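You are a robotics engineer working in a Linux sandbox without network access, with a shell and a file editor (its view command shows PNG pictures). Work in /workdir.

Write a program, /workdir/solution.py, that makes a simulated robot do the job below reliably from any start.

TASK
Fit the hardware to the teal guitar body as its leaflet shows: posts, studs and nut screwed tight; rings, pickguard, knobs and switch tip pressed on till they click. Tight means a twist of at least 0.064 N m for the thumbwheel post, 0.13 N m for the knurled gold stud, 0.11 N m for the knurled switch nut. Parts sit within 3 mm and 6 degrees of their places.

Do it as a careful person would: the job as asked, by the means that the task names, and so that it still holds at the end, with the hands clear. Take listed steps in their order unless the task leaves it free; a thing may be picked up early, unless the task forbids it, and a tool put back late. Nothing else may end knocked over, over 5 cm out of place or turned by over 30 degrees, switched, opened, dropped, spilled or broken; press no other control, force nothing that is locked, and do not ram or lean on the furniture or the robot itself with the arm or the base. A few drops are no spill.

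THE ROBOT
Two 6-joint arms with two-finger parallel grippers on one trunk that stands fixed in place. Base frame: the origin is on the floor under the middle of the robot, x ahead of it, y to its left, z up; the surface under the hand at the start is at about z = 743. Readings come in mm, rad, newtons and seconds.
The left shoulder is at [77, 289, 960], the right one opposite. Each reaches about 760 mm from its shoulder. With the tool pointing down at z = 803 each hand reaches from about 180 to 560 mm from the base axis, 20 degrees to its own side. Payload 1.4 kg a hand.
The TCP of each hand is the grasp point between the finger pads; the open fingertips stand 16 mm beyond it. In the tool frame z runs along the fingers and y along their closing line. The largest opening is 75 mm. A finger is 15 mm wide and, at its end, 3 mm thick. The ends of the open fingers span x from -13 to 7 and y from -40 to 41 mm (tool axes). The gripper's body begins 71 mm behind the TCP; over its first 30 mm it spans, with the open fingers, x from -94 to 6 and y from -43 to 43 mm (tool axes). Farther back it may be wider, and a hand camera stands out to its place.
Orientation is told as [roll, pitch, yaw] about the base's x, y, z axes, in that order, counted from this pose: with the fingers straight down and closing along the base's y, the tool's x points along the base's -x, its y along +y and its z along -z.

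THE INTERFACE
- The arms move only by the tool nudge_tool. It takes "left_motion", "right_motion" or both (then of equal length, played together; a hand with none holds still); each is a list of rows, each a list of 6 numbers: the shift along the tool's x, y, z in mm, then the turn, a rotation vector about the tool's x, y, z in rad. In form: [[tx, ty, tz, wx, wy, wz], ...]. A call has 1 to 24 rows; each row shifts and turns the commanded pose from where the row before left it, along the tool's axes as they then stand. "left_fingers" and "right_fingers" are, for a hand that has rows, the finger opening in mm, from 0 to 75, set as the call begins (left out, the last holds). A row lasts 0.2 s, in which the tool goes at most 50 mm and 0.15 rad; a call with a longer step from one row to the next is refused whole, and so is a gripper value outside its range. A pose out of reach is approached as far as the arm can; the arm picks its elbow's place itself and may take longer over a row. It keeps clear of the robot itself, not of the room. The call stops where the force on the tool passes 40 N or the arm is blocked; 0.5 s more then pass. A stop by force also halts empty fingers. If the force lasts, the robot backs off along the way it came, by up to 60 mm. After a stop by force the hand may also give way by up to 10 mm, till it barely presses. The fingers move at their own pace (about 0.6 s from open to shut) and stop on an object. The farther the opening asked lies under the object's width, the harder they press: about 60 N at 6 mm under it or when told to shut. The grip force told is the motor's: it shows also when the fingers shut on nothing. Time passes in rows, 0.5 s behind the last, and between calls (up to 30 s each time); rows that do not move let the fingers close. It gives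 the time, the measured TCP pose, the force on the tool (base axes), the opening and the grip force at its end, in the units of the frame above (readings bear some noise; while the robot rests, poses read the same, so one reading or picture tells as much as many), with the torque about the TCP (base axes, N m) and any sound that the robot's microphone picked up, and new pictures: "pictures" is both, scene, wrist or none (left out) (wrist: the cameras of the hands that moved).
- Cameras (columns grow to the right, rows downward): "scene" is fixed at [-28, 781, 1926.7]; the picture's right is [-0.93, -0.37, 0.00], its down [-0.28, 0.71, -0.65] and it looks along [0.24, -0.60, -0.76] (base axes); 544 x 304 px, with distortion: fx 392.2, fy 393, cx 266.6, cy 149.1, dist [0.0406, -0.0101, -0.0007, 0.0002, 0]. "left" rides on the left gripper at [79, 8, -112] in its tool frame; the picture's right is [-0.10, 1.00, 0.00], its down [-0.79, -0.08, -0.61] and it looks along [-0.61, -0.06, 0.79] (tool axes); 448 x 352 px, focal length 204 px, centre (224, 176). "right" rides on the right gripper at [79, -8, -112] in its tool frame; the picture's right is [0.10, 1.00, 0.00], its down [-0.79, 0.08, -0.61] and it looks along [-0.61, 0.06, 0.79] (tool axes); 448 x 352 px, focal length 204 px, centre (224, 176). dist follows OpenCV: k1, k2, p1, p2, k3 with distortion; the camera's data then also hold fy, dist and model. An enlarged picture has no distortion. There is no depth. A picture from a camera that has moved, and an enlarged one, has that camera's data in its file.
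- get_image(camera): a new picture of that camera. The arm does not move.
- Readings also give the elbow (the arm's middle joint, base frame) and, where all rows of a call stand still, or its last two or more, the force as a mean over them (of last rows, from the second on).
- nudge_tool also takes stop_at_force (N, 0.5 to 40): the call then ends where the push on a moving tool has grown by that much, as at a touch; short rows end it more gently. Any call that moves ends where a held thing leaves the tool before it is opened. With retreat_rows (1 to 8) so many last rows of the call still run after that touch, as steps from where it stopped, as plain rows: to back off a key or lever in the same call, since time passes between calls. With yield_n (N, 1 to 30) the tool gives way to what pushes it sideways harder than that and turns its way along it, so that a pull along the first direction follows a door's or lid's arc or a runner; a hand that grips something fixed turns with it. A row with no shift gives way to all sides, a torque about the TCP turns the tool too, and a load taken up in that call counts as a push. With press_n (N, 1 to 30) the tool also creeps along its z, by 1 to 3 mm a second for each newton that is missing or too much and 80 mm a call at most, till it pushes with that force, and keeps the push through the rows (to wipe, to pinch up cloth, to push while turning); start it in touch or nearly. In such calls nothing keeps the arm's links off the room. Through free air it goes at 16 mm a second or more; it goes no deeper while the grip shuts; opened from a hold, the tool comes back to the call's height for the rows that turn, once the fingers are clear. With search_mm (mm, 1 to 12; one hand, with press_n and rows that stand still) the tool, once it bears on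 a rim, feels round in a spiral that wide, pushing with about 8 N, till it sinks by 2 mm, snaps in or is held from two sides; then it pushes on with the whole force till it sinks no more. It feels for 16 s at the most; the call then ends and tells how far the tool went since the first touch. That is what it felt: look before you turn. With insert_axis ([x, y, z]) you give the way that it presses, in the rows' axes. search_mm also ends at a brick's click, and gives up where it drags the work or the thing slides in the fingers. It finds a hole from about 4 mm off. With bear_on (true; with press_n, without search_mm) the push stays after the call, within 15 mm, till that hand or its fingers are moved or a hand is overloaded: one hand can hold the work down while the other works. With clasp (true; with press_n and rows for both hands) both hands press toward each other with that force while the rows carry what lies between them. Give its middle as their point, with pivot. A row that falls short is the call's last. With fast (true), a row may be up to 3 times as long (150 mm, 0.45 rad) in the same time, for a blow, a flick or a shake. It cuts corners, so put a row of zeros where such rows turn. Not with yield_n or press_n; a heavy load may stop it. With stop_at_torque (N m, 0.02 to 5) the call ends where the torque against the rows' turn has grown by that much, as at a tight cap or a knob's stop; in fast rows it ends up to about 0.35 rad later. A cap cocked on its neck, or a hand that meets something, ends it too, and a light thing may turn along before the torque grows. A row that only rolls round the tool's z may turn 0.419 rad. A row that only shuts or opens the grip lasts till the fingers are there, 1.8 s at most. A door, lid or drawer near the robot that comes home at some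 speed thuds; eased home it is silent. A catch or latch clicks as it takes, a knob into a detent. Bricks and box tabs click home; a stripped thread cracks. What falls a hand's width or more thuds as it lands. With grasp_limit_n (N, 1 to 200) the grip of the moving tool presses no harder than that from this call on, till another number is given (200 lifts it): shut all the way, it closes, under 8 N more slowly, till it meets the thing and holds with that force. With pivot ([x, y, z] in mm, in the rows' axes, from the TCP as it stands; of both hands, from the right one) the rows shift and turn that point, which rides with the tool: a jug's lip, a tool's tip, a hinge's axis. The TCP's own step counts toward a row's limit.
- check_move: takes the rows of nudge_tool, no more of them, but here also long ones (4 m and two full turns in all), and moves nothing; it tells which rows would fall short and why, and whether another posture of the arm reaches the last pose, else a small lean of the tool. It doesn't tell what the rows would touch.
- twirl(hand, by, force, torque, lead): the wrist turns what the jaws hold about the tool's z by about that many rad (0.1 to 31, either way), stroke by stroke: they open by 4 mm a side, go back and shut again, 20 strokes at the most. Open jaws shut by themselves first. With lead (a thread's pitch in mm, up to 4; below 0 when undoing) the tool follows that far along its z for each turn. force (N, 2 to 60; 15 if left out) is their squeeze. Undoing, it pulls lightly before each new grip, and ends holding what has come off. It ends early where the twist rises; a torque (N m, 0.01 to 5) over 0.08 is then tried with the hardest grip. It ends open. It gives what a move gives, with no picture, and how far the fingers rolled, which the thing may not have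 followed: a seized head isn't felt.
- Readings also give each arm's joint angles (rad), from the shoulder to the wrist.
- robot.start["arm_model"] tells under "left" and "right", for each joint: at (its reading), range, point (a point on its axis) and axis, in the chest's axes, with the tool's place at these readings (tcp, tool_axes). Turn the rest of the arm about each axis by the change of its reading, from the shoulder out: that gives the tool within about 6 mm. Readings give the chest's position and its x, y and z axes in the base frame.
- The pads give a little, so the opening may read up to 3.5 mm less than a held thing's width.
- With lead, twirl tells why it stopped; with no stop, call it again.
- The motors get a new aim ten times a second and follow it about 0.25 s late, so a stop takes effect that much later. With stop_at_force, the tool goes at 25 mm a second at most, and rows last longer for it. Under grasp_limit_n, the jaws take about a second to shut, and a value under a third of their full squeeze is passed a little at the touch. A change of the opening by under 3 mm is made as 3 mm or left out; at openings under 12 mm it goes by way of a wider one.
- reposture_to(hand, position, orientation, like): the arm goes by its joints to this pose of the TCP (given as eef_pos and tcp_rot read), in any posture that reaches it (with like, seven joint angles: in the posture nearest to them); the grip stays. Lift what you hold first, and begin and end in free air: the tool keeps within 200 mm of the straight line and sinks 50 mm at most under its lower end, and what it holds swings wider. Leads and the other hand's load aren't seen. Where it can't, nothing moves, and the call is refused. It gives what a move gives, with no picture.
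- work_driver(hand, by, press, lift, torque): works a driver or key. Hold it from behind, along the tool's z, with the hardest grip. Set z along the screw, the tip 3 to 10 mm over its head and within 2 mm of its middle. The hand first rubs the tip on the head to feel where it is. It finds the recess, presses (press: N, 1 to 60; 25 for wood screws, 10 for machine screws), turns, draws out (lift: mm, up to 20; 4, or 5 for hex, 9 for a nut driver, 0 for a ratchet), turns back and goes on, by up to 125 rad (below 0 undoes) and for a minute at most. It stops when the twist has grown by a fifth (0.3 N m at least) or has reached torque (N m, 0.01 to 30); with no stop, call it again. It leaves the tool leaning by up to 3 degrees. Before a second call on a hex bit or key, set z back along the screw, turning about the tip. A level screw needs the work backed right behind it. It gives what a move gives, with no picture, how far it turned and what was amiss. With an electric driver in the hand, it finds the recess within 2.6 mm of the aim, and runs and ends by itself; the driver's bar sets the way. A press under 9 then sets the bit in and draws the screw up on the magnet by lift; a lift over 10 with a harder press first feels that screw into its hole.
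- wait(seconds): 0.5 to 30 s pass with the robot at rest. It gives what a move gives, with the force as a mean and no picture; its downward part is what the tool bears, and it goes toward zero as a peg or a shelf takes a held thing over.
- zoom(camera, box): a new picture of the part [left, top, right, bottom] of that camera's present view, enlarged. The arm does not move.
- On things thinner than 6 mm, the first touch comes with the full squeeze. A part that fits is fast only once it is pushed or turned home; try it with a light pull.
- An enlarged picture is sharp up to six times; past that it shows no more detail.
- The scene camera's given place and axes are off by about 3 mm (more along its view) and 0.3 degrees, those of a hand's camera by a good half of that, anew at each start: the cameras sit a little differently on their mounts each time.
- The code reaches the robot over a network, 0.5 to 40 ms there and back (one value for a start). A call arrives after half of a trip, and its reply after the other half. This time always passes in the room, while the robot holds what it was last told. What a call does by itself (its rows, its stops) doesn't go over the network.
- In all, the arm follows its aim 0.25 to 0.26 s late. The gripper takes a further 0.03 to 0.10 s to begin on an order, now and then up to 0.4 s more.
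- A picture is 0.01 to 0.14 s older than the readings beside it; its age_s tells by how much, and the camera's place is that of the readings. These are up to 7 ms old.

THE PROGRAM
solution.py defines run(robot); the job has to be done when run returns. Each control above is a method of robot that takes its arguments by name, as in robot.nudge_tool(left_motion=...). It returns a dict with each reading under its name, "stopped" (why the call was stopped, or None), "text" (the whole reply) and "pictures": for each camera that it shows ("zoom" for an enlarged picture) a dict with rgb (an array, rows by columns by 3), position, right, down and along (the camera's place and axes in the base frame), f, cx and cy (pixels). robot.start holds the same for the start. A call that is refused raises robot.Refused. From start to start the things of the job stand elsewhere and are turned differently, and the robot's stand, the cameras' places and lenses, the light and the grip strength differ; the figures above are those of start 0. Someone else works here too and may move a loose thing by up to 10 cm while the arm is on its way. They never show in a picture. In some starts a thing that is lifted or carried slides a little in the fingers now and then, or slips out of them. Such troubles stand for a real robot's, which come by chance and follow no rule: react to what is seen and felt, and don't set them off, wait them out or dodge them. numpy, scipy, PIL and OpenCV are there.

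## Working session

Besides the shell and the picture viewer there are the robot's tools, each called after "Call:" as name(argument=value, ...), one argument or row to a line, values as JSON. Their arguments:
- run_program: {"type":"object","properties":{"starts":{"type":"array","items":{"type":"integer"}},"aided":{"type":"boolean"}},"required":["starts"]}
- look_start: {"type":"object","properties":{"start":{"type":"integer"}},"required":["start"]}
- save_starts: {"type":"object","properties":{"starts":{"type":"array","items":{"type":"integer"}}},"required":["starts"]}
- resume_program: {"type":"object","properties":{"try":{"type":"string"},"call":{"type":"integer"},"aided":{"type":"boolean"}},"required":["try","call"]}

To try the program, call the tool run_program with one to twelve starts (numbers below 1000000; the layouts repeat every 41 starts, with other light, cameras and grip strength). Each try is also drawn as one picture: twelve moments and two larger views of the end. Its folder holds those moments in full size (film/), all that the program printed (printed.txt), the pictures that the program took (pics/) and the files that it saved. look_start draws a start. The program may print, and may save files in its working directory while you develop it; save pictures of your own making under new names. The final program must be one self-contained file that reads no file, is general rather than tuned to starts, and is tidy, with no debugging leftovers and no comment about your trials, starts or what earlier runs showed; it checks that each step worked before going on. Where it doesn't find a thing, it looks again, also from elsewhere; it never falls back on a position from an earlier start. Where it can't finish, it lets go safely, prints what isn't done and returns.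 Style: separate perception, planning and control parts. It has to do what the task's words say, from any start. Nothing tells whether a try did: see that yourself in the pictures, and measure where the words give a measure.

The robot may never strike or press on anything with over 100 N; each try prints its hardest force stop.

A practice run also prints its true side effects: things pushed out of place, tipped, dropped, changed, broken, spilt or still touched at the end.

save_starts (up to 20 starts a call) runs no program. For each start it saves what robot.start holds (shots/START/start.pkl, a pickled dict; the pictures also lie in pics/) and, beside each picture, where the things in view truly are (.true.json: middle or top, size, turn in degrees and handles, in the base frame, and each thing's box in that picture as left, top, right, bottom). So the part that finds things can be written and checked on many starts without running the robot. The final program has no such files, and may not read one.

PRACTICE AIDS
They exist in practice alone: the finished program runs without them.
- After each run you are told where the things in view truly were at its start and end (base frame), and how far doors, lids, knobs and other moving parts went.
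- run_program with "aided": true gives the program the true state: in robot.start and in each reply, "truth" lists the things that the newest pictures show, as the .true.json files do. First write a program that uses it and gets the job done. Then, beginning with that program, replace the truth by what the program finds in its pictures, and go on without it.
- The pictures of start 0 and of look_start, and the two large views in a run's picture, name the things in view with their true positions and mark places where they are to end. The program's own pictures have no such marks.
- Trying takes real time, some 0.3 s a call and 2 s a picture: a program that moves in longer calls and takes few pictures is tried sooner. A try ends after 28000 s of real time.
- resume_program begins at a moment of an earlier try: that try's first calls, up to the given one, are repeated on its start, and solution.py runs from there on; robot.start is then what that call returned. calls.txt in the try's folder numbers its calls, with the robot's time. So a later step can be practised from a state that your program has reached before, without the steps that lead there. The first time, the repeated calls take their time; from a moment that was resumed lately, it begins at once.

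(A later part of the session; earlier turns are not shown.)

```bash
cd /workdir && cat src/80_skills.py
```

```text
# =====================================================================================================
# CONTROL 3: taking, placing, pressing and screwing
# =====================================================================================================

WRIST_DRAG = 0.2     # N m that the wrist's friction may add to the torque that it tells
PRESSES = (16, 23, 29, 33)
RUB_RADIUS, RUB_TURNS = 3.5, 3


class Hand:
    """What one arm can do with one part."""

    def __init__(self, robot, arm, part):
        self.robot, self.arm, self.bench, self.part, self.kind = robot, arm, robot.bench, part, part.kind

    # ---- taking and letting go

    def depth(self, grasp):
        """How far the fingers reach below the part's top in a grasp."""
        pose = self.part.pose
        return apply(pose, self.kind.shape.corners)[:, 2].max() - apply(pose @ grasp, FINGERTIP)[:, 2].min()

    def above(self, grasp, height):
        return within_reach(self.arm, self.part.pose @ grasp, height)

    def rise(self, height, speed=8, **options):
        self.arm.glide(within_reach(self.arm, self.arm.tool, height), speed, **options)

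    def lift(self, height):
        """Raise the held part, unless it turns out to be fast on the body."""
        arm, start = self.arm, self.arm.tool
        self.rise(height, 5)
        say(' lifted', height, arm.tool[2, 3] - start[2, 3], arm.force)  #D
        if arm.force[2] < -9 or (arm.force[2] < -5 and arm.tool[2, 3] < start[2, 3] + height - 7):
            arm.glide(start, 4, free=False)
            self.part.fast = True
            raise Trouble(f"the {self.kind.name} does not come free")

    def approach(self, grasp, width):
        """Look at the part from over a grasp, with the fingers out of the way if there is room for that."""
        pose = self.above(grasp, self.depth(grasp) + 36)
        roomy = self.bench.relief(self.part).clearance(apply(pose, finger_points(75)), 24) > 0
        self.robot.travel(self.arm, pose, 75 if roomy else width + 2 * PICK_GAP)
        sight_part(self.arm, self.bench, self.part, 18)

    def straddle(self, grasp, opening):
        """Lower the open fingers round the part."""
        arm = self.arm
        for height, tolerances in ((self.depth(grasp) + 6, (2, 2, 4)), (0, (1.3, 1.3, 0.8))):
            weights = np.diag(1 / np.r_[tolerances, 0.04, 0.04, 0.03 if self.kind.folds else 0.1])
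            arm.glide(self.above(grasp, height + 1), 7, opening=opening if height else None)
            for _ in range(3):
                arm.settle(self.above(grasp, height), PAD, weights, 5)
                sight_part(arm, self.bench, self.part, 5)
                say(' take', height, arm.miss(self.above(grasp, height), PAD)[:3], arm.force)  #D
                miss = length(weights @ arm.miss(self.above(grasp, height), PAD))
                if miss < 1.4:
                    break
            if miss > 4:
                raise Trouble(f"the fingers do not get round the {self.kind.name}")

    def check_grip(self, width):
        say(' closed', self.arm.opening, width, self.arm.force)  #D
        self.arm.width = width
        if self.arm.empty or self.arm.opening > width + 4:
            raise Lost(f"the fingers missed the {self.kind.name}")

    def take(self, grasp, width):
        arm = self.arm
        thin = self.depth(grasp) < 4
        self.part.misses.append(grasp)
        self.straddle(inverse(self.part.pose) @ self.above(grasp, 2 * thin), width + 2 * PICK_GAP)
        if thin:
            arm.push(self.above(grasp, 0), PAD, 4)
        arm.play([arm.aim], 0)
        self.check_grip(width)
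        self.part.misses.clear()
        arm.held, arm.grip = self.part, inverse(arm.tool) @ self.part.pose
        arm.grip = shift(-Y * apply(arm.grip @ grasp, PAD)[1]) @ arm.grip
        self.lift(16)
        sight_grip(arm, 1.0)

    def let_go(self):
        arm = self.arm
        self.part.pose, arm.held = arm.tool @ arm.grip, None
        gap = finger_room(shift(Z) @ arm.tool, arm.width, self.bench.beside(self.part))
        arm.relax()
        self.rise(35, opening=arm.width + 2 * max(gap, RELEASE_GAP), fingers_first=True)

    def fall(self):
        """How the held part's foot shifts, per rad, when the shoulder alone lowers it."""
        arm = self.arm
        return jacobian_at(arm.base, arm.angles, origin(arm.tool @ arm.grip))[:3] @ SHOULDER

    def lower(self, depth):
        self.arm.step(SHOULDER * depth / -self.fall()[2], False, 4)

    def put_down(self, target):
        arm = self.arm
        target = handiest(arm, target, self.bench.relief(self.part), PICK_GAP)
        self.robot.travel(arm, within_reach(arm, target @ inverse(arm.grip), 20))
        sight_grip(arm, 1.0)
        arm.glide(within_reach(arm, target @ inverse(arm.grip), 7), 6)
        self.lower(17)
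        say(' down', six(inverse(target) @ arm.tool @ arm.grip), (arm.aim - arm.links) * 1e3, arm.lead_at(arm.motors)[1] * 1e3)  #D
        self.let_go()
        sight_part(arm, self.bench, self.part, 10)

    def draw_nearer(self):
        """Slide a part that cannot be gripped where it lies along the table, with the shut fingertips."""
        arm, part = self.arm, self.part
        self.approach(best_drag(self.bench, arm, part)[0], 0)
        start, way = best_drag(self.bench, arm, part)
        self.robot.travel(arm, self.above(start, self.depth(start) + 14))
        sight_part(arm, self.bench, part, 8)
        arm.glide(self.above(start, 0), 5, opening=0, fingers_first=True)
        low = self.above(start, -11)
        arm.follow(np.vstack([arm.line(arm.tool, low, 3), arm.line(low, shift(way) @ low, 5)]), free=False)
        keep('drag', arm.picture_of(apply(part.pose, self.kind.shape.corners), 40), kind=self.kind.name, pose=shift(way * .7) @ part.pose)  #D
        part.pose = shift(0.7 * way) @ part.pose
        self.rise(40)

    # ---- fitting; a seat is the fitted part's pose in the body's frame

    def look(self, seat, loose=1.0):
        """The part's pose in its seat's frame."""
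        arm, bench, part = self.arm, self.bench, self.part
        if arm.held is None:
            picture = sight_part(arm, bench, part, 5 * loose, 0.3 if part.fast else 0.42)
        else:
            picture = sight_grip(arm, min(loose / 2, 1), bench.around(part, origin(arm.tool)))
        sight_body(arm, bench, origin(seat), loose, [picture], part.solids)
        say(' at', six(inverse(bench.body @ seat) @ part.pose), 'F', arm.force, 'open', arm.opening)  #D
        return inverse(bench.body @ seat) @ part.pose

    def over(self, seat, height):
        """The tool's pose with the held part so high over its seat."""
        return self.bench.body @ seat @ shift(Z * height) @ inverse(self.arm.grip)

    def bring(self, seat):
        """Carry the part over its seat; return the seat, turned as suits the hand."""
        body = self.bench.body
        seat = inverse(body) @ handiest(self.arm, body @ seat, self.bench.relief(self.part), RELEASE_GAP)
        self.robot.travel(self.arm, within_reach(self.arm, self.over(seat, self.kind.entries[0]), 12))
        self.look(seat, 4)
        return seat

    def aim(self, seat, level, height=2.6):
        """Hold the part so high over a level that the shoulder alone would lower it onto its seat's axis there."""
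        arm, kind = self.arm, self.kind
        tolerance = 0.35 if kind in HUMBUCKERS else 1.5 if level > 20 else 0.5
        drift = self.fall() / -self.fall()[2]
        weights = np.diag([1 / tolerance, 1 / tolerance, 1.4 / height, 40, 40, 0.8 * kind.shape.radius / tolerance if kind.folds else 4])
        weights[:2, 2] = drift[:2] / tolerance
        for _ in range(3):
            pose = shift(-drift * height) @ self.over(seat, level)
            if length(weights @ arm.miss(pose, origin(arm.grip))) < 1.25:
                break
            arm.settle(pose, origin(arm.grip), weights, 6)
            if self.is_past(seat, level):
                break

    def rub(self, seat, level):
        """Lead the held part round in a spiral while it bears lightly on a level, for it to drop in."""
        shares = np.linspace(0, 1, 23)[1:]
        radii = RUB_RADIUS * np.interp(shares, (0, 0.8, 1), (0.2, 1, 0.1))
        spiral = [shift(apply(turn(Z * 2 * np.pi * RUB_TURNS * share), X * radius)) for share, radius in zip(shares, radii)]
        self.arm.follow(self.arm.through(spiral @ self.over(seat, level - 2.5)), free=False)

    def is_past(self, seat, level):
        """Whether the held part has got by a level over its seat."""
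        place = origin(self.look(seat))
        way = level - self.kind.rest
        return place[2] < level - min(1.8, way / 2) and length(place[:2]) < (5 if way > 3 else 1.5)

    def enter(self, seat, level):
        """Lower the held part past a level over its seat at which it meets the body."""
        arm = self.arm
        for _ in range(5):
            arm.glide(self.over(seat, level + 3.5), 5)
            self.look(seat)
            self.aim(seat, level)
            self.lower(arm.tool[2, 3] - self.over(seat, level - 6)[2, 3])
            for rubs in range(3):
                if rubs:
                    self.rub(seat, level)
                if self.is_past(seat, level):
                    return
                say(' MISSED')  #D
            arm.relax(2)
            self.lift(6)
        raise Trouble(f"the {self.kind.name} does not go in")

    def press(self, seat, force):
        """Push the held part down and ease off again; tell how high over its seat it is then."""
        arm = self.arm
        height = (inverse(self.bench.body @ seat) @ arm.tool @ arm.grip)[2, 3]
        with suppress(Stopped):
            arm.push(self.over(seat, height), origin(arm.grip), force)
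        say(' pressed', force, arm.force, arm.sounds, six(inverse(self.bench.body @ seat) @ arm.tool @ arm.grip))  #D
        arm.relax(4)
        return self.look(seat)[2, 3]

    def insert(self, seat):
        """Lead the held part down to where it rests in its seat; one that clicks is pressed home."""
        arm, kind = self.arm, self.kind
        arm.sounds.clear()
        for level in kind.entries:
            self.enter(seat, level)
        arm.glide(self.over(seat, kind.rest), 4, free=False)
        self.look(seat)
        if not any(self.press(seat, force) < kind.rest + 2.5 for force in (4, 7, 10)) and not arm.clicked:
            raise Trouble(f"the {kind.name} sticks on its way down")
        for force in PRESSES:
            if kind.clicks and not arm.clicked:
                self.press(seat, force)
        if kind.clicks and not arm.clicked:
            raise Trouble(f"the {kind.name} does not click")

    # ---- screwing

    def stroke(self, sweep, start, end, sink=0.0, pace=0.14, **options):
        """Turn the hand about the part's axis, from one yaw to another."""
        shares = np.linspace(0, 1, int(abs(end - start) / pace) + 2)[1:]
        self.arm.follow(self.arm.through([sweep.pose(start + share * (end - start), -share * sink) for share in shares]), **options)

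    def holds_against(self, sweep, torque):
        """Twist the gripped part a little farther; tell whether it stands the torque."""
        for yaw in sweep.yaw - np.arange(1, 11) * 0.025:
            self.stroke(sweep, yaw, yaw, rest=0, free=False)
            say('  twist', (self.arm.aim - self.arm.motors)[5] * 1e3, sweep.yaw, self.arm.moment, self.arm.force)  #D
            if self.arm.moment[2] > torque:
                return True
        return False

    def screw(self, seat, sweep):
        """Turn the part, which stands loose in its thread, stroke by stroke till a fresh grip cannot turn it."""
        arm, part, torque = self.arm, self.part, self.kind.torque + WRIST_DRAG
        weights = np.diag([0.6, 0.6, 0.8, 20, 20, 15])
        grasp = inverse(part.pose) @ sweep.pose(sweep.first)
        self.robot.travel(arm, self.above(grasp, self.depth(grasp) + 6), sweep.opening + 10)
        for rise, loose in ((self.kind.rest + 9, 4), (1, 1), (0, 1)):
            self.look(seat, loose)
            arm.glide(sweep.pose(sweep.first, rise), 6, opening=sweep.opening)
            arm.settle(sweep.pose(sweep.first, rise), PAD, weights, 5)
        turned, seen = 0.0, 0.0
        while turned < 70:
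            try:
                self.stroke(sweep, sweep.first, sweep.last, 0.8, opening=0, fingers_first=True, rest=0, free=False,
                            stop_at_torque=torque)
            except Stopped:
                say('  stopped', turned, sweep.yaw, sweep.first, sweep.last)  #D
                self.check_grip(sweep.width)
                if sweep.first - sweep.yaw < 0.35 and self.holds_against(sweep, torque):
                    arm.grip = inverse(arm.tool) @ self.bench.body @ seat
                    return self.let_go()
            self.check_grip(sweep.width)
            turned += max(sweep.first - sweep.yaw, 0.3)
            say(' stroke', turned, sweep.first, sweep.last, sweep.opening, arm.moment, arm.force, arm.opening)  #D
            self.stroke(sweep, sweep.yaw, sweep.first, pace=0.28, opening=sweep.opening, fingers_first=True, fast=True)
            if turned > seen + 4:
                seen = turned
                self.look(seat)
            arm.settle(sweep.pose(sweep.first), PAD, weights, 4)
        raise Trouble(f"the {self.kind.name} does not get tight")
```

```bash
cd /workdir && cat src/60_arm.py
```

```text
# =====================================================================================================
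# CONTROL 1: one arm with soft, sticky joints, and its camera
# =====================================================================================================

STIFFNESS = np.array([80, 80, 80, 10, 10, 10]) * 1e3     # N mm / rad
LAG = np.array([(-4.3, -10, -10, -7, -7.5, -7.5),        # rad by which a motor trails its aim, either way
                (4.3, 7.5, 7, 7, 7.5, 7.5)]) * 1e-3
PLAY = np.array([2.7, 1.2, 0.8, 1.0, 1.4, 0.5]) * 1e-3   # rad by which a link trails its motor
SCATTER = np.array([1.8, 4, 5, 4, 2.5, 2.5]) * 1e-3      # rad by which a joint that moves misses its mark
SHOULDER = np.eye(6)[1]
ROW_LIMITS = np.array([49, 0.148])                       # mm and rad
VIEW = np.array([448, 352])


class Stopped(Trouble):
    """The robot ended a motion early."""


def fewest_joints(jacobian, error):
    """Turns that undo an error with as few joints as will do, since each that moves adds its own scatter."""
    options = []
    for used in (np.arange(1, 64)[:, None] >> np.arange(6)) & 1:
        part = jacobian * used
        step = np.linalg.solve(part.T @ part + 20 * np.eye(6), part.T @ error)
        options.append((16 * length(part @ step - error) ** 2 + length(part * SCATTER) ** 2, step))
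    return min(options, key=lambda option: option[0])[1]


class Arm:
    def __init__(self, robot, side):
        self.robot, self.side, self.sign = robot, side, 1 if side == "left" else -1
        self.base = np.array([60.0, 300.0 * self.sign, 959.9])
        self.mount, self.f = camera_mount(self.sign), robot.start["pictures"][side]["f"]
        self.errors = np.zeros(12)
        self.motors, self.slack = None, np.zeros(6)
        self.trim = np.zeros((2, 6))    # by which the motors are found to trail more than usual
        self.sounds = []
        self.held, self.grip, self.width = None, None, 0.0    # the part in the fingers, its pose and width there
        self.absorb(robot.start)
        self.aim, self.adrift = self.motors.copy(), True

    # ---- readings

    def absorb(self, reply):
        def read(name):
            return np.array(reply[f"{self.side}_{name}"], float)

        q, sign = read("joint angles"), self.sign
        motors = np.array([-sign * q[0], q[1], q[3], q[4], sign * (q[5] - np.pi / 2), sign * q[6]])
        roll, pitch, yaw = read("tcp_rot")
        by_pose = backward(self.base, shift(read("eef_pos")) @ turn(Z * yaw) @ turn(Y * pitch) @ turn(X * roll) @ DOWN)
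        if np.abs(by_pose - motors).max() < 0.008:
            motors = (motors + by_pose) / 2
        if self.motors is not None:
            self.slack = np.clip(self.slack - (motors - self.motors), -PLAY, PLAY)
        self.motors, self.opening, self.moment = motors, float(read("opening")), read("moment")
        self.force = read("mean force" if f"{self.side}_mean force" in reply else "contact_force")
        self.sounds += [str(value) for name, value in reply.items() if "sound" in name or "heard" in name]
        return reply

    @property
    def links(self):
        return self.motors + self.slack

    @property
    def angles(self):
        return self.links + self.errors[:6] + self.errors[6:12] * (self.links - USUAL_ANGLES)

    @property
    def tool(self):
        return forward(self.base, self.angles)

    @property
    def clicked(self):
        return any("snap" in sound or "click" in sound for sound in self.sounds)

    @property
    def empty(self):
        return self.opening < 0.6 * self.width - 1.6

    def as_read(self, angles):
        return USUAL_ANGLES + (angles - self.errors[:6] - USUAL_ANGLES) / (1 + self.errors[6:12])

    # ---- pictures

    @property
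    def screens(self):
        return hand_solids(self.tool, self.opening)

    def finder(self, tool=None):
        """A blank picture with the whole view's geometry."""
        return Picture(np.zeros((*VIEW[::-1], 0)), self.f, VIEW / 2, (self.tool if tool is None else tool) @ self.mount)

    def picture(self, middle=VIEW / 2, zoom=1.0):
        half = VIEW / zoom / 2
        middle = np.clip(middle, half, VIEW - half)
        if zoom > 1.05:
            shot = self.robot.zoom(camera=self.side, box=np.r_[middle - half, middle + half].tolist())["pictures"]["zoom"]
        else:
            shot = self.robot.get_image(camera=self.side)["pictures"][self.side]
        return Picture(shot["rgb"], shot["f"], (shot["cx"], shot["cy"]), self.tool @ self.mount, self.screens)

    def picture_of(self, points, margin):
        """The closest picture that shows the points with so many mm around them."""
        finder = self.finder()
        pixels = np.clip(finder.project(points), 0, VIEW)
        extent = np.ptp(pixels, axis=0) + 2 * margin * self.f / max(np.median(finder.depth(points)), 50)
        return self.picture((pixels.min(0) + pixels.max(0)) / 2, np.clip((VIEW / extent).min(), 1, 6))

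    def panorama(self, zoom=4):
        """The half of the view that the hand leaves free, pieced together from enlarged pictures."""
        tiles = [self.picture(VIEW * (column + 0.5, row + 0.5) / zoom, zoom * 0.99)
                 for row in range((zoom + 1) // 2) for column in range(zoom)]
        return pieced_together(self.picture(), tiles)

    # ---- motion

    def synchronise(self):
        """Give the robot an absolute aim, since rows only ever move it by differences."""
        pose = forward(self.base, self.aim)
        orientation = Rotation.from_matrix((pose @ DOWN)[:3, :3]).as_euler("xyz").tolist()
        try:
            reply = self.robot.reposture_to(hand=self.side, position=origin(pose).tolist(), orientation=orientation)
        except self.robot.Refused:
            return
        self.adrift = bool(self.absorb(reply)["stopped"])

    def rows(self, aims):
        poses = forward(self.base, np.vstack([self.aim, aims]))
        steps = np.linalg.inv(poses[:-1]) @ poses[1:]
        return np.c_[steps[:, :3, 3], Rotation.from_matrix(steps[:, :3, :3]).as_rotvec()]

    def play(self, aims, opening=None, **options):
        """Send aims for the motors, a fifth of a second each."""
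        aims = np.clip(aims, RANGES[:, 0] + 0.004, RANGES[:, 1] - 0.004)
        longest = ROW_LIMITS * (3 if options.get("fast") else 1)
        while (sizes := np.linalg.norm(self.rows(aims).reshape(-1, 2, 3), axis=2) / longest).max() > 1:
            aims = np.vstack([np.linspace(a, b, int(size) + 2)[1:] for a, b, size in zip([self.aim, *aims], aims, sizes.max(1))])
        if opening is not None:
            options[f"{self.side}_fingers"] = float(np.clip(opening, 0, 75))
        for part in np.array_split(aims, -(-len(aims) // 24)):
            reply = self.absorb(self.robot.nudge_tool(**{f"{self.side}_motion": self.rows(part).tolist()}, **options))
            self.aim = part[-1]
            failure = reply["stopped"] or next((name for name in reply if "out of reach" in name), None)
            if failure:
                self.aim, self.adrift = self.motors.copy(), True
                if not reply["stopped"]:
                    self.synchronise()
                raise Stopped(f"the {self.side} arm: {failure}")

    def lead_at(self, angles):
        """How far below or above the links the aims must lie to move them; the shoulder's share grows with its load."""
        out = length((origin(joint_frames(self.base, angles)[4]) - self.base)[:2])
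        return LAG * (1 + SHOULDER * np.interp(out, (280, 420, 490), (0, 0.6, 1.1))) + np.outer([-1, 1], PLAY) + self.trim

    def learn(self, ways, wanted):
        """Take note of how far the joints that were led down (-1) or up (1) fell short."""
        short = np.clip(wanted - self.links, LAG[0], LAG[1])
        self.trim = np.clip(self.trim + 0.25 * short * (ways == [[-1], [1]]), 0.8 * LAG[0], -0.8 * LAG[0])

    def follow(self, path, opening=None, rest=1, free=True, fingers_first=False, **options):
        """Move through true joint angles, with aims that lead by as much as friction and play take up."""
        path = self.as_read(np.asarray(path))
        limits, lead, aims = self.lead_at(path[-1]), self.aim - self.links, []
        for angles, step in zip(path, np.diff(np.vstack([self.links, path]), axis=0)):
            lead = np.clip(np.clip(lead, *limits) + step * np.ptp(limits, axis=0) / 0.001, *limits)
            aims.append(angles + lead)
        self.play([self.aim] * fingers_first + aims + aims[-1:] * rest, opening, **options)
        if free and rest:
            self.learn(np.select(lead == limits, (-1, 1), 0), path[-1])

    def step(self, turns, free=True, rows=1, **options):
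        """Turn some joints a little, while the aims of the others rest in the middle of their friction."""
        limits, wanted, before = self.lead_at(self.motors), self.links + turns, self.motors
        aim = wanted + np.select([turns < 0, turns > 0], limits, limits.mean(0) - self.slack)
        self.play(np.linspace(aim - turns, aim, rows + 1)[1:], **options)
        if free:
            self.learn(np.sign(turns), wanted + np.sign(turns) * SCATTER * (np.abs(self.motors - before) < 0.0008))

    def relax(self, rows=1, **options):
        """Bring all aims to where the joints neither push nor move."""
        self.play(np.linspace(self.aim, self.motors + self.lead_at(self.motors).mean(0), rows + 1)[1:], **options)

    def miss(self, pose, point):
        """The shift of a point on the tool, and the turn, that are still lacking to a pose."""
        return np.r_[apply(pose, point) - apply(self.tool, point), rotvec(pose @ inverse(self.tool))]

    def settle(self, pose, point, weights, tries=8):
        """Close in on a pose till the weighted miss is under 1."""
        for _ in range(tries):
            error = weights @ self.miss(pose, point)
            say('   settle', _, self.miss(pose, point) * [1, 1, 1, 57, 57, 57], length(error))  #D
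            if length(error) < 1:
                break
            self.step(fewest_joints(weights @ jacobian_at(self.base, self.angles, apply(self.tool, point)), error))

    def through(self, poses):
        path = backward(self.base, np.array(poses))
        if leeway(self.as_read(path)).min() < -0.02:
            raise Trouble(f"a pose is out of the {self.side} arm's reach")
        return path

    def line(self, start, end, speed):
        """Angles along a straight line that is eased in and out; speed is in mm a row."""
        span = max(length(origin(end) - origin(start)), 150 * length(rotvec(end @ inverse(start))))
        return self.through([blend(start, end, share) for share in eased(span / speed)])

    def glide(self, pose, speed=12.0, **options):
        self.follow(self.line(self.tool, pose, speed), **options)

    def push(self, pose, point, force):
        """Aim so far beyond a pose that the joints' springs press a point of the tool down with a force (N)."""
        angles = self.through(pose)
        give = -force * jacobian_at(self.base, angles, apply(pose, point))[2] / STIFFNESS
        aim = self.as_read(angles) + give + np.clip(give, *self.lead_at(angles))
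        self.play(np.vstack([np.linspace(self.aim, aim, 7)[1:], aim, aim]))
```

```bash
cd /workdir && cat src/50_planning.py
```

```text
# =====================================================================================================
# PLANNING: which hand takes a part how, where it is put down on the way, and the paths between
# =====================================================================================================

PAD = np.array([-0.3, 0, 11.5])     # the middle of a fingertip's pad
FINGERTIP = np.array([(-4.8, 0, 16.3), (5.0, 0, 16.3)])
CORNER_LEAD = (-0.2, 0, 0.2, 0.8), (-2, 0, 3, 4.5)    # by tilt: a thin part is held by the fingertips' lower corner
PICK_GAP, RELEASE_GAP = 5.0, 2.5    # between each open finger and the part
LOWEST_WAY = BODY_LEVEL - 25        # things that are not charted may be so high
MOVE_COST = 4.0                     # of putting a part down and taking it again
VIEWING_LINE = np.array([0.3, 0, -0.954])    # in the tool's axes: to the camera, from what it sees best
HAND_BALLS = np.array([(-42.0, 0, -72), (111, 0, -128)])    # the points of the hand that the robot keeps off itself
TRUNK_CORNER, TRUNK_ROOM = np.array([113, 426, 822]), np.array([127, 51])
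SHOULDER_BALL, SHOULDER_ROOM = np.array([41, 297, 1000]), 155
EASY_ELBOW, STRETCHED_ELBOW = 0.53, 0.38    # the straightest that the elbow may be for fine work, and at all


def points_on(solid, pitch):
    """Points on a solid's surface, about a pitch apart."""
    shares = np.array([(i, j, 24 - i - j) for i in range(25) for j in range(25 - i)]) / 24
    points = np.vstack([solid.corners, *(shares @ solid.corners[ConvexHull(solid.corners).simplices])])
    spaced = np.unique(np.rint(points / pitch), axis=0, return_index=True)[1]
    return points[np.union1d(spaced, np.arange(len(solid.corners)))]


FINGER_POINTS = np.vstack([points_on(FINGERS[1][0], 7), points_on(FINGERS[1][1], 25)])
TIP_POINTS = np.array([point for point in points_on(FINGERS[1][0], 1.6) if point[2] > 2])
BULK_POINTS = np.vstack([points_on(solid, 40) for solid in (
    PALM, Solid([(x, y, z) for x in (-90, 4) for y in (-42, 42) for z in (-210, -101)]),
    Solid([(79 + x, y, -112 + z) for x, z in ((5, 11), (-13, -3), (3, -23.4), (21, -9.4)) for y in (-25, 25)]))])
WRIST_POINTS = np.array([(x, y, z) for x in (-92, -30, 34) for y in (-33, 33) for z in (42, 106)]
                        + [(x, y, z) for x in (-34, 34) for y in (-45, 45) for z in (-36, 42)], float)


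def finger_points(opening, points=FINGER_POINTS):
    one = points + Y * np.minimum(opening, 75)[..., None, None] / 2
    return np.concatenate([one, one * [1, -1, 1]], -2)


def carried_by(tools, points):
    return points @ np.swapaxes(tools[..., :3, :3], -1, -2) + tools[..., None, :3, 3]


def bulk_points(arm, tools):
    """Points on the hand, its camera and the wrist, for tool poses that are within reach."""
    wrists = joint_frames(arm.base, np.nan_to_num(backward(arm.base, tools)))[3]
    return np.concatenate([carried_by(tools, BULK_POINTS), carried_by(wrists, WRIST_POINTS)], -2)


def tilt_of(tools):
    return np.arctan2(-tools[..., 2, 0], -tools[..., 2, 2])


def own_room(tools):
    """How far (mm) the hand is from where the robot steers it clear of its own trunk and shoulders."""
    balls = carried_by(tools, HAND_BALLS)
    balls[..., 1] = np.abs(balls[..., 1])
    trunk = np.linalg.norm(np.maximum(balls - TRUNK_CORNER, 0), axis=-1) - TRUNK_ROOM
    return np.minimum(trunk.min(-1), np.linalg.norm(balls[..., 0, :] - SHOULDER_BALL, axis=-1) - SHOULDER_ROOM)


def elbow_room(arm, tools, straight=EASY_ELBOW):
    """How freely the arm can still move about these poses (rad); a nearly straight elbow counts as a limit."""
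    angles = arm.as_read(backward(arm.base, tools))
    rooms = leeway(angles), (angles[..., 2] - straight) / 2, (own_room(forward(arm.base, angles)) - 5) / 100
    return np.nan_to_num(np.min(rooms, 0), nan=-1.0)


def tightness(arm, tools, opening, relief, straight=EASY_ELBOW):
    """How near each tool pose is to the arm's limits or to other things; infinite where it cannot be taken."""
    room = elbow_room(arm, tools, straight)
    possible = room > 0.03
    cost = 30 * np.maximum(0.3 - room[possible], 0) ** 2
    fingers = carried_by(tools[possible], finger_points(np.broadcast_to(opening, possible.shape)[possible]))
    bulk = bulk_points(arm, tools[possible])
    for points, margin, headroom, penalty in ((fingers, 0, -1.5, np.inf), (fingers, 2, -1.5, 3), (fingers, 6, -1.5, 0.7),
                                              (bulk, 4, 2, np.inf), (bulk, 12, 7, 3), (bulk, 24, 14, 1)):
        cost += np.where(relief.clearance(points, margin) < headroom, penalty, 0)
    costs = np.full(possible.shape, np.inf)
    costs[possible] = cost
    return costs


def pose_costs(arm, tools, opening, relief):
    """How awkward it is to hold a part with the tool in each of these poses."""
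    tilt, side = tilt_of(tools), np.abs(tools[..., 2, 1])
    sensible = (tilt > -0.85) & (tilt < 1.0) & (side < 0.45)
    costs = np.where(sensible, 4 * tilt ** 2 + 30 * side ** 2, np.inf)
    costs[sensible] += tightness(arm, tools[sensible], np.broadcast_to(opening, costs.shape)[sensible], relief)
    return costs


@cache
def grasps_of(kind):
    """Tool poses in a part's frame, their widths, costs that grow away from its middle, and which are pinches."""
    grasps = []
    for k, (x, y, yaw, width) in enumerate(kind.grips + kind.pinches):
        pinch = k >= len(kind.grips)
        for tilt in np.radians(np.arange(-180, 180, 5 if kind.folds else 4.5)):
            hand = hand_pose(0 * Z, yaw, tilt) @ shift(-PAD)
            height = kind.floor + max(-apply(hand, FINGERTIP)[:, 2].min(), 4)
            if kind.shape.corners[:, 2].max() < kind.floor + 6:
                hand = shift(apply(turn(Z * yaw), X * np.interp(tilt, *CORNER_LEAD))) @ hand
            cost = np.hypot(x, y) / 12 + 5 * (not 6 < width < 60) + 3 * pinch
            grasps.append((shift(x, y, height) @ hand, width, cost, pinch))
    return [np.array(column) for column in zip(*grasps)]


def look_alikes(kind, pose):
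    """The poses that a part's symmetry makes equal to this one."""
    if not kind.folds and lean(pose) > 0.05:
        pose = pose @ turn(Z * np.arctan2(pose[2, 1], pose[2, 0]))
    count = kind.folds or 24
    return np.array([pose @ turn(Z * 2 * np.pi * k / count) for k in range(count)])


class Station:
    """A pose of a part; for each arm and grasp, the cost of holding it there and the tool pose that does it."""

    def __init__(self, kind, pose, arms, bench, relief, fitting=False, misses=()):
        grasps, widths, grasp_costs, pinches = grasps_of(kind)
        tools = look_alikes(kind, pose)[:, None] @ grasps
        foot = apply(pose, kind.shape.corners)[:, 2].min()
        lowest = max(foot + min(kind.floor, 0.8), min(foot, relief.widened(0)[cells(origin(pose))]))
        tools[..., 2, 3] += np.clip(lowest - carried_by(tools, FINGERTIP)[..., 2].min(-1), 0, 3.5)
        openings = widths + 2 * (RELEASE_GAP if fitting else PICK_GAP)
        afloat = shift(0, 0, 0 if fitting else max(bench.level_at(origin(pose)) - foot, 0)) @ tools
        costs = np.array([pose_costs(arm, afloat, openings, relief) for arm in arms]) + grasp_costs / 2
        for miss in misses:
            apart = inverse(pose @ miss @ shift(PAD)) @ tools @ shift(PAD)
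            same_way = np.trace(apart[..., :3, :3], axis1=-2, axis2=-1) > 1 + 2 * np.cos(0.4)
            costs += (np.linalg.norm(apart[..., :3, 3], axis=-1) < 10) * (4 + same_way)
        if fitting:
            costs += (4 if kind.torque else 15) * tilt_of(tools) ** 2 + np.where(pinches, np.inf, grasp_costs)
        self.pose, self.costs = pose, costs.min(1)
        self.tools = tools[costs.argmin(1), np.arange(len(grasps))]


class Move:
    """One arm takes a part by a grasp (the tool's pose in the part's frame) and brings it to a target."""

    def __init__(self, arm, grasp, width, target, last):
        self.arm, self.grasp, self.width, self.target, self.last = arm, grasp, width, target, last

    def like(self, other):
        difference = inverse(self.grasp) @ other.grasp
        return self.arm is other.arm and length(rotvec(difference)) < 0.35 and length(origin(difference)) < 25


def resting_poses(bench, part):
    """Poses in which a part might be put down between two moves."""
    kind = part.kind
    ways = [(yaw, 0) for yaw in np.arange(0, 2 * np.pi / (kind.folds or 12), np.pi / 6)]
    if lean(part.pose) > 0.8 and not kind.folds:
        ways += [(yaw, kind.lying[0]) for yaw in np.arange(8) * np.pi / 4 if len(kind.lying)]
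    return [resting(kind, spot, *way) for spot in bench.free_spots(part) for way in ways
            if spot[2] < bench.table + 1 or not way[1]]


def next_move(bench, arms, part, goal=None):
    """The first move of the cheapest chain, if there is any, that takes a part to its goal or else out of the way."""
    kind, relief = part.kind, bench.relief(part)
    start = Station(kind, part.pose, arms, bench, relief, misses=part.misses)
    if np.isinf(start.costs.min()):
        return None
    stations = [] if goal is None else [Station(kind, goal, arms, bench, relief, fitting=True)]
    if goal is None or (start.costs + stations[0].costs).min() >= start.costs.min() + stations[0].costs.min() + MOVE_COST:
        stations += [Station(kind, pose, arms, bench, relief) for pose in resting_poses(bench, part)]
    if not stations:
        raise Trouble(f"there is no room to put the {kind.name} down")
    costs = np.array([station.costs for station in stations])
    remaining = np.array([length(origin(station.pose) - part.middle) / 400 for station in stations])
    if goal is not None:
        stopover = remaining + MOVE_COST * (2 if kind in (POST, STUD) else 1)
        remaining = np.r_[0, np.full(len(stations) - 1, np.inf)]
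        for _ in range(3):
            onward = (costs + remaining[:, None, None]).min(0)
            remaining = np.minimum(remaining, (costs + onward).min((1, 2)) + stopover)
    totals = start.costs + costs + remaining[:, None, None]
    station, arm, grasp = np.unravel_index(totals.argmin(), totals.shape)
    say('plan', kind.name, 'n', len(stations), 'total', totals.min(), 'pick', start.costs[arm, grasp], 'put', costs[station, arm, grasp], arms[arm].side, 'tilt', tilt_of(start.tools[arm, grasp]), tilt_of(stations[station].tools[arm, grasp]), 'from', part.middle, 'to', station, origin(stations[station].pose), 'mins', start.costs.min(1), costs[0].min(1))  #D
    if np.isinf(totals.min()):
        return None
    return Move(arms[arm], inverse(part.pose) @ start.tools[arm, grasp], grasps_of(kind)[1][grasp], stations[station].pose,
                goal is not None and station == 0)


def best_drag(bench, arm, part):
    """How the shut fingertips draw a part nearer, from behind or else pressing on its top.

    Gives the tool's first pose in the part's frame, and its way.
    """
    kind, surroundings = part.kind, bench.relief(part)
    corners = apply(part.pose, kind.shape.corners)
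    foot, top = corners[:, 2].min(), corners[:, 2].max()
    hook = min(apply(part.pose, kind.hooks), key=lambda place: length(place - arm.base))
    outward = np.arctan2(*(hook - arm.base)[1::-1])
    hands = np.array([hand_pose(0 * Z, outward, tilt) @ turn(Z * roll)
                      for tilt in np.arange(0.3, 1.15, 0.06) for roll in np.linspace(-1.6, 1.6, 5)])
    tips = carried_by(hands, FINGERTIP)
    hands[:, :3, 3] = np.r_[hook[:2], top] - np.c_[tips.mean(1)[:, :2], tips[..., 2].min(1)]
    afloat = Z * max(bench.level_at(hook) - foot, 0)
    relief = Relief(surroundings.widened(0), kind.shape.placed(shift(afloat) @ part.pose))
    options = []
    for bend in (0, -0.35, 0.35, -0.7, 0.7):
        inward = apply(turn(Z * (outward + bend)), -X)
        behind = np.arange(0, 42, 3)
        tools = np.array([hands] + [shift(-inward * gap - Z * min(top - foot - 0.5, 6)) @ hands for gap in behind])
        costs = tightness(arm, shift(afloat) @ tools, 0, relief, STRETCHED_ELBOW)
        costs += 2 * hands[:, 2, 2] + np.r_[8, behind / 20][:, None] + 2 * abs(bend)
        worst = np.zeros_like(costs)
        for span in (20, 40, 60) if kind.folds else (20,):
            worst = np.maximum(worst, tightness(arm, shift(afloat + inward * span) @ tools, 0, surroundings, STRETCHED_ELBOW))
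            costs += 2 * (surroundings.clearance(corners + afloat + inward * span, 0) < -5) - 1
            gap, hand = np.unravel_index((costs + worst).argmin(), costs.shape)
            options.append(((costs + worst).min(), inverse(part.pose) @ tools[gap, hand], inward * (span + 6)))
    cost, start, way = min(options, key=lambda option: option[0])
    say('drag', kind.name, cost, way, 'tilt', np.arccos(-start[2, 2]), 'side', start[2, 1], apply(start, FINGERTIP).mean(0))  #D
    if np.isinf(cost):
        raise Trouble(f"the hands have no way to move the {kind.name}")
    return start, way


def handiest(arm, target, relief, gap):
    """Of the poses that are equal to a target, the one to which the arm best brings the part as it holds it."""
    targets = look_alikes(arm.held.kind, target)
    for rise in (0, 2, 5):
        costs = pose_costs(arm, shift(Z * rise) @ targets @ inverse(arm.grip), arm.width + 2 * gap, relief)
        if np.isfinite(costs.min()):
            return targets[costs.argmin()]
    raise Trouble(f"the {arm.held.kind.name} cannot be put there as it is held")


def spare_place(bench, arm):
    """Where an arm can best put down the part that it holds: upright if that can be, else as it is held."""
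    part, relief = arm.held, bench.relief(arm.held)
    held = arm.tool @ arm.grip
    corners = apply(held, part.kind.shape.corners)
    as_held = [shift(spot - np.r_[corners.mean(0)[:2], corners[:, 2].min()]) @ held for spot in bench.free_spots(part)]
    poses = resting_poses(bench, part) + as_held
    if not poses:
        raise Trouble(f"there is no room to put the {part.kind.name} down")
    costs = [pose_costs(arm, look_alikes(part.kind, pose) @ inverse(arm.grip), arm.width + 2 * PICK_GAP, relief).min()
             + length(origin(pose) - origin(held)) / 400 + 5 * lean(pose) for pose in poses]
    return poses[np.argmin(costs)]


def within_reach(arm, tool, rise):
    """A pose so far over another, or as near to that as the arm reaches."""
    inward = unit(np.r_[(arm.base - origin(tool))[:2], 0])
    poses = np.array([shift(Z * rise + inward * way) @ tool for way in range(60)])
    return poses[np.argmax(np.minimum(elbow_room(arm, poses, STRETCHED_ELBOW), 0))]


def paced(arm, path, speed):
    """A dense path of angles, cut into rows that are eased in and out; speed is in mm a row."""
    places = forward(arm.base, path)[:, :3, 3]
    steps = np.maximum(np.linalg.norm(np.diff(places, axis=0), axis=1), 300 * np.abs(np.diff(path, axis=0)).max(1))
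    along = np.r_[0, np.cumsum(steps + 1e-6)]
    return np.column_stack([np.interp(eased(along[-1] / speed) * along[-1], along, joint) for joint in path.T])


def route(arm, goal, relief, load, opening, speed):
    """Angles that take the tool to a pose: over what is low, and round what is tall."""
    start, end = arm.angles, backward(arm.base, goal)
    if leeway(arm.as_read(end)) < -0.02:
        raise Trouble(f"a pose is out of the {arm.side} arm's reach")
    tucked = [np.r_[angles[0], 0.25, 1.8, 1.09, 0, 0] for angles in (start, (start + end) / 2, end)]
    options = []
    for vias in ([], tucked[1:2], tucked[:1], tucked[2:], tucked[::2]):
        stops = [start, *vias, end]
        tools = forward(arm.base, np.vstack([np.linspace(a, b, 60) for a, b in zip(stops, stops[1:])]))
        points = np.concatenate([carried_by(tools, np.vstack([finger_points(opening), load])), bulk_points(arm, tools)], 1)
        for margin in (12, 4, 0):
            lift = np.maximum(16 - np.minimum(relief.clearance(points, margin), points[..., 2].min(1) - LOWEST_WAY), 0)
            scrapes = (lift > 200).sum()
            lift[lift > 200] = 0
            lift = np.minimum(np.maximum.accumulate(lift), np.maximum.accumulate(lift[::-1])[::-1])
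            window = np.lib.stride_tricks.sliding_window_view
            lift = window(window(np.pad(lift, 16, "edge"), 17).max(1), 17).mean(1)
            raised = tools.copy()
            raised[:, 2, 3] += lift
            path = backward(arm.base, raised)
            if leeway(arm.as_read(path)).min() > -0.15:
                crowded = own_room(forward(arm.base, arm.as_read(path))).min() < 0
                options.append((scrapes * 3 + len(vias) + (12 - margin) / 2 + 2.5 * crowded, len(options), path))
        if options and min(options)[0] <= len(vias):
            break
    if not options:
        raise Trouble(f"the {arm.side} arm has no free way")
    path = min(options)[2]
    legs = [np.linspace(start, path[0], 8), path, np.linspace(path[-1], end, 8)]
    return np.vstack([paced(arm, leg, speed) for leg in legs if np.ptp(leg, axis=0).max() > 1e-4] + [end])


def first_free(arm, tools, relief):
    """The first of some tool poses that the arm can take with ease, well over the bench."""
    good = (elbow_room(arm, tools) > 0.08) & (tools[:, 2, 3] > BODY_LEVEL + 65) & (tools[:, 0, 3] > 230)
    if relief is not None:
        good &= relief.clearance(np.concatenate([carried_by(tools, finger_points(75)), bulk_points(arm, tools)], 1), 24) > 20
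    if not good.any():
        raise Trouble(f"the {arm.side} arm cannot look from there")
    return tools[good.argmax()]


def viewpoint(arm, eye, yaw, tilt, relief=None):
    """The tool pose nearest to a wished place of its camera that the arm can take."""
    changes = sorted(np.random.default_rng(0).normal(size=(600, 5)) * np.linspace(0, 4, 600)[:, None], key=length)
    tools = np.array([hand_pose(eye + 40 * c[:3], yaw + 0.2 * c[3], tilt + 0.08 * c[4]) for c in changes])
    return first_free(arm, tools @ shift(-origin(arm.mount)), relief)


def facing(arm, place, distance, roll, relief):
    """A tool pose from which the camera has a place well in view, from as straight above as can be."""
    changes = sorted(np.random.default_rng(0).normal(size=(900, 5)) * np.linspace(0, 4, 900)[:, None], key=length)
    outward = np.arctan2(*(place - arm.base)[1::-1])
    tools = np.array([shift(place + np.r_[8 * c[:2], 0]) @ turn(np.r_[0.15 * c[2:4], 0])
                      @ hand_pose(0 * Z, outward + roll + 0.15 * c[4]) for c in changes])
    return first_free(arm, tools @ shift(distance * VIEWING_LINE - origin(arm.mount)), relief)


def finger_room(tools, width, solids, margin=0.5):
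    """How far each finger can open from a part (mm) before it comes near one of the solids; below 0 if it has no place."""
    gaps = np.arange(0, 8.5, 0.5)
    points = carried_by(tools[..., None, :, :], finger_points(width + 2 * gaps, TIP_POINTS))
    free = np.ones(points.shape[:-1], bool)
    for solid in solids:
        near = ((points > solid.corners.min(0) - 2 * margin) & (points < solid.corners.max(0) + 2 * margin)).all(-1)
        free[near] &= solid.gap(points[near]) > margin
    return (np.cumprod(free.all(-1), -1).sum(-1) - 1) * 0.5


class Sweep:
    """The widest turn, clockwise from a first yaw of the hand to a last, that an arm can give a part in its thread.

    The fingers stay at the height at which they hold the part when it is home, and so far ahead of its axis.
    """

    def __init__(self, arm, tilt, ahead, bench, part, seat, relief):
        self.arm, self.tilt, self.ahead, self.bench, self.kind, self.seat = arm, tilt, ahead, bench, part.kind, seat
        self.straight, self.width = np.arctan2(*(part.middle - arm.base)[1::-1]), part.kind.grips[0][3]
        yaws = self.straight + np.arange(2.2, -2.2, -0.03)
        tools = np.array([self.pose(yaw) for yaw in yaws])
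        tips = seat[2, 3] + self.kind.floor
        solids = [solid for solid in bench.beside(part) if apply(inverse(bench.body), solid.corners)[:, 2].max() > tips]
        gaps, room = finger_room(shift(-Z) @ tools, self.width, solids, 3.5), elbow_room(arm, tools)
        good = (gaps >= 3) & (room > 0.06) & (relief.clearance(bulk_points(arm, tools), 12) > 7)
        run = max((run[good[run]] for run in np.split(np.arange(len(yaws)), np.flatnonzero(~good))), key=len)
        self.worth = 0.0
        if len(run) > 6:
            self.first, self.last, self.opening = yaws[run[0]], yaws[run[-1]], self.width + 2 * gaps[run].min()
            self.worth = (self.first - self.last) * (1 - abs(tilt) - abs(ahead) / 40) * min(0.5 + 2.5 * room[run].mean(), 1)

    def pose(self, yaw, rise=0.0):
        hand = hand_pose(0 * Z, yaw, self.tilt) @ shift(-PAD - X * self.ahead)
        height = self.kind.floor + 0.7 + rise - apply(hand, FINGERTIP)[:, 2].min()
        return shift(origin(self.bench.body @ self.seat) + Z * height) @ hand

    @property
    def yaw(self):
        return self.straight + wrap(heading(self.arm.tool @ DOWN) - self.straight)


def best_sweep(arms, bench, part, seat):
    relief = bench.relief(part)
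    sweeps = [Sweep(*way, bench, part, seat, relief) for way in product(arms, (-0.15, 0, 0.1, 0.2, 0.3, 0.45), (0, -3, 3))]
    sweep = max(sweeps, key=lambda s: s.worth * (1.15 if s.arm.tool[2, 3] < BODY_LEVEL + 120 else 1))
    if not sweep.worth:
        raise Trouble(f"the hands have no room to turn the {part.kind.name}")
    return sweep
```

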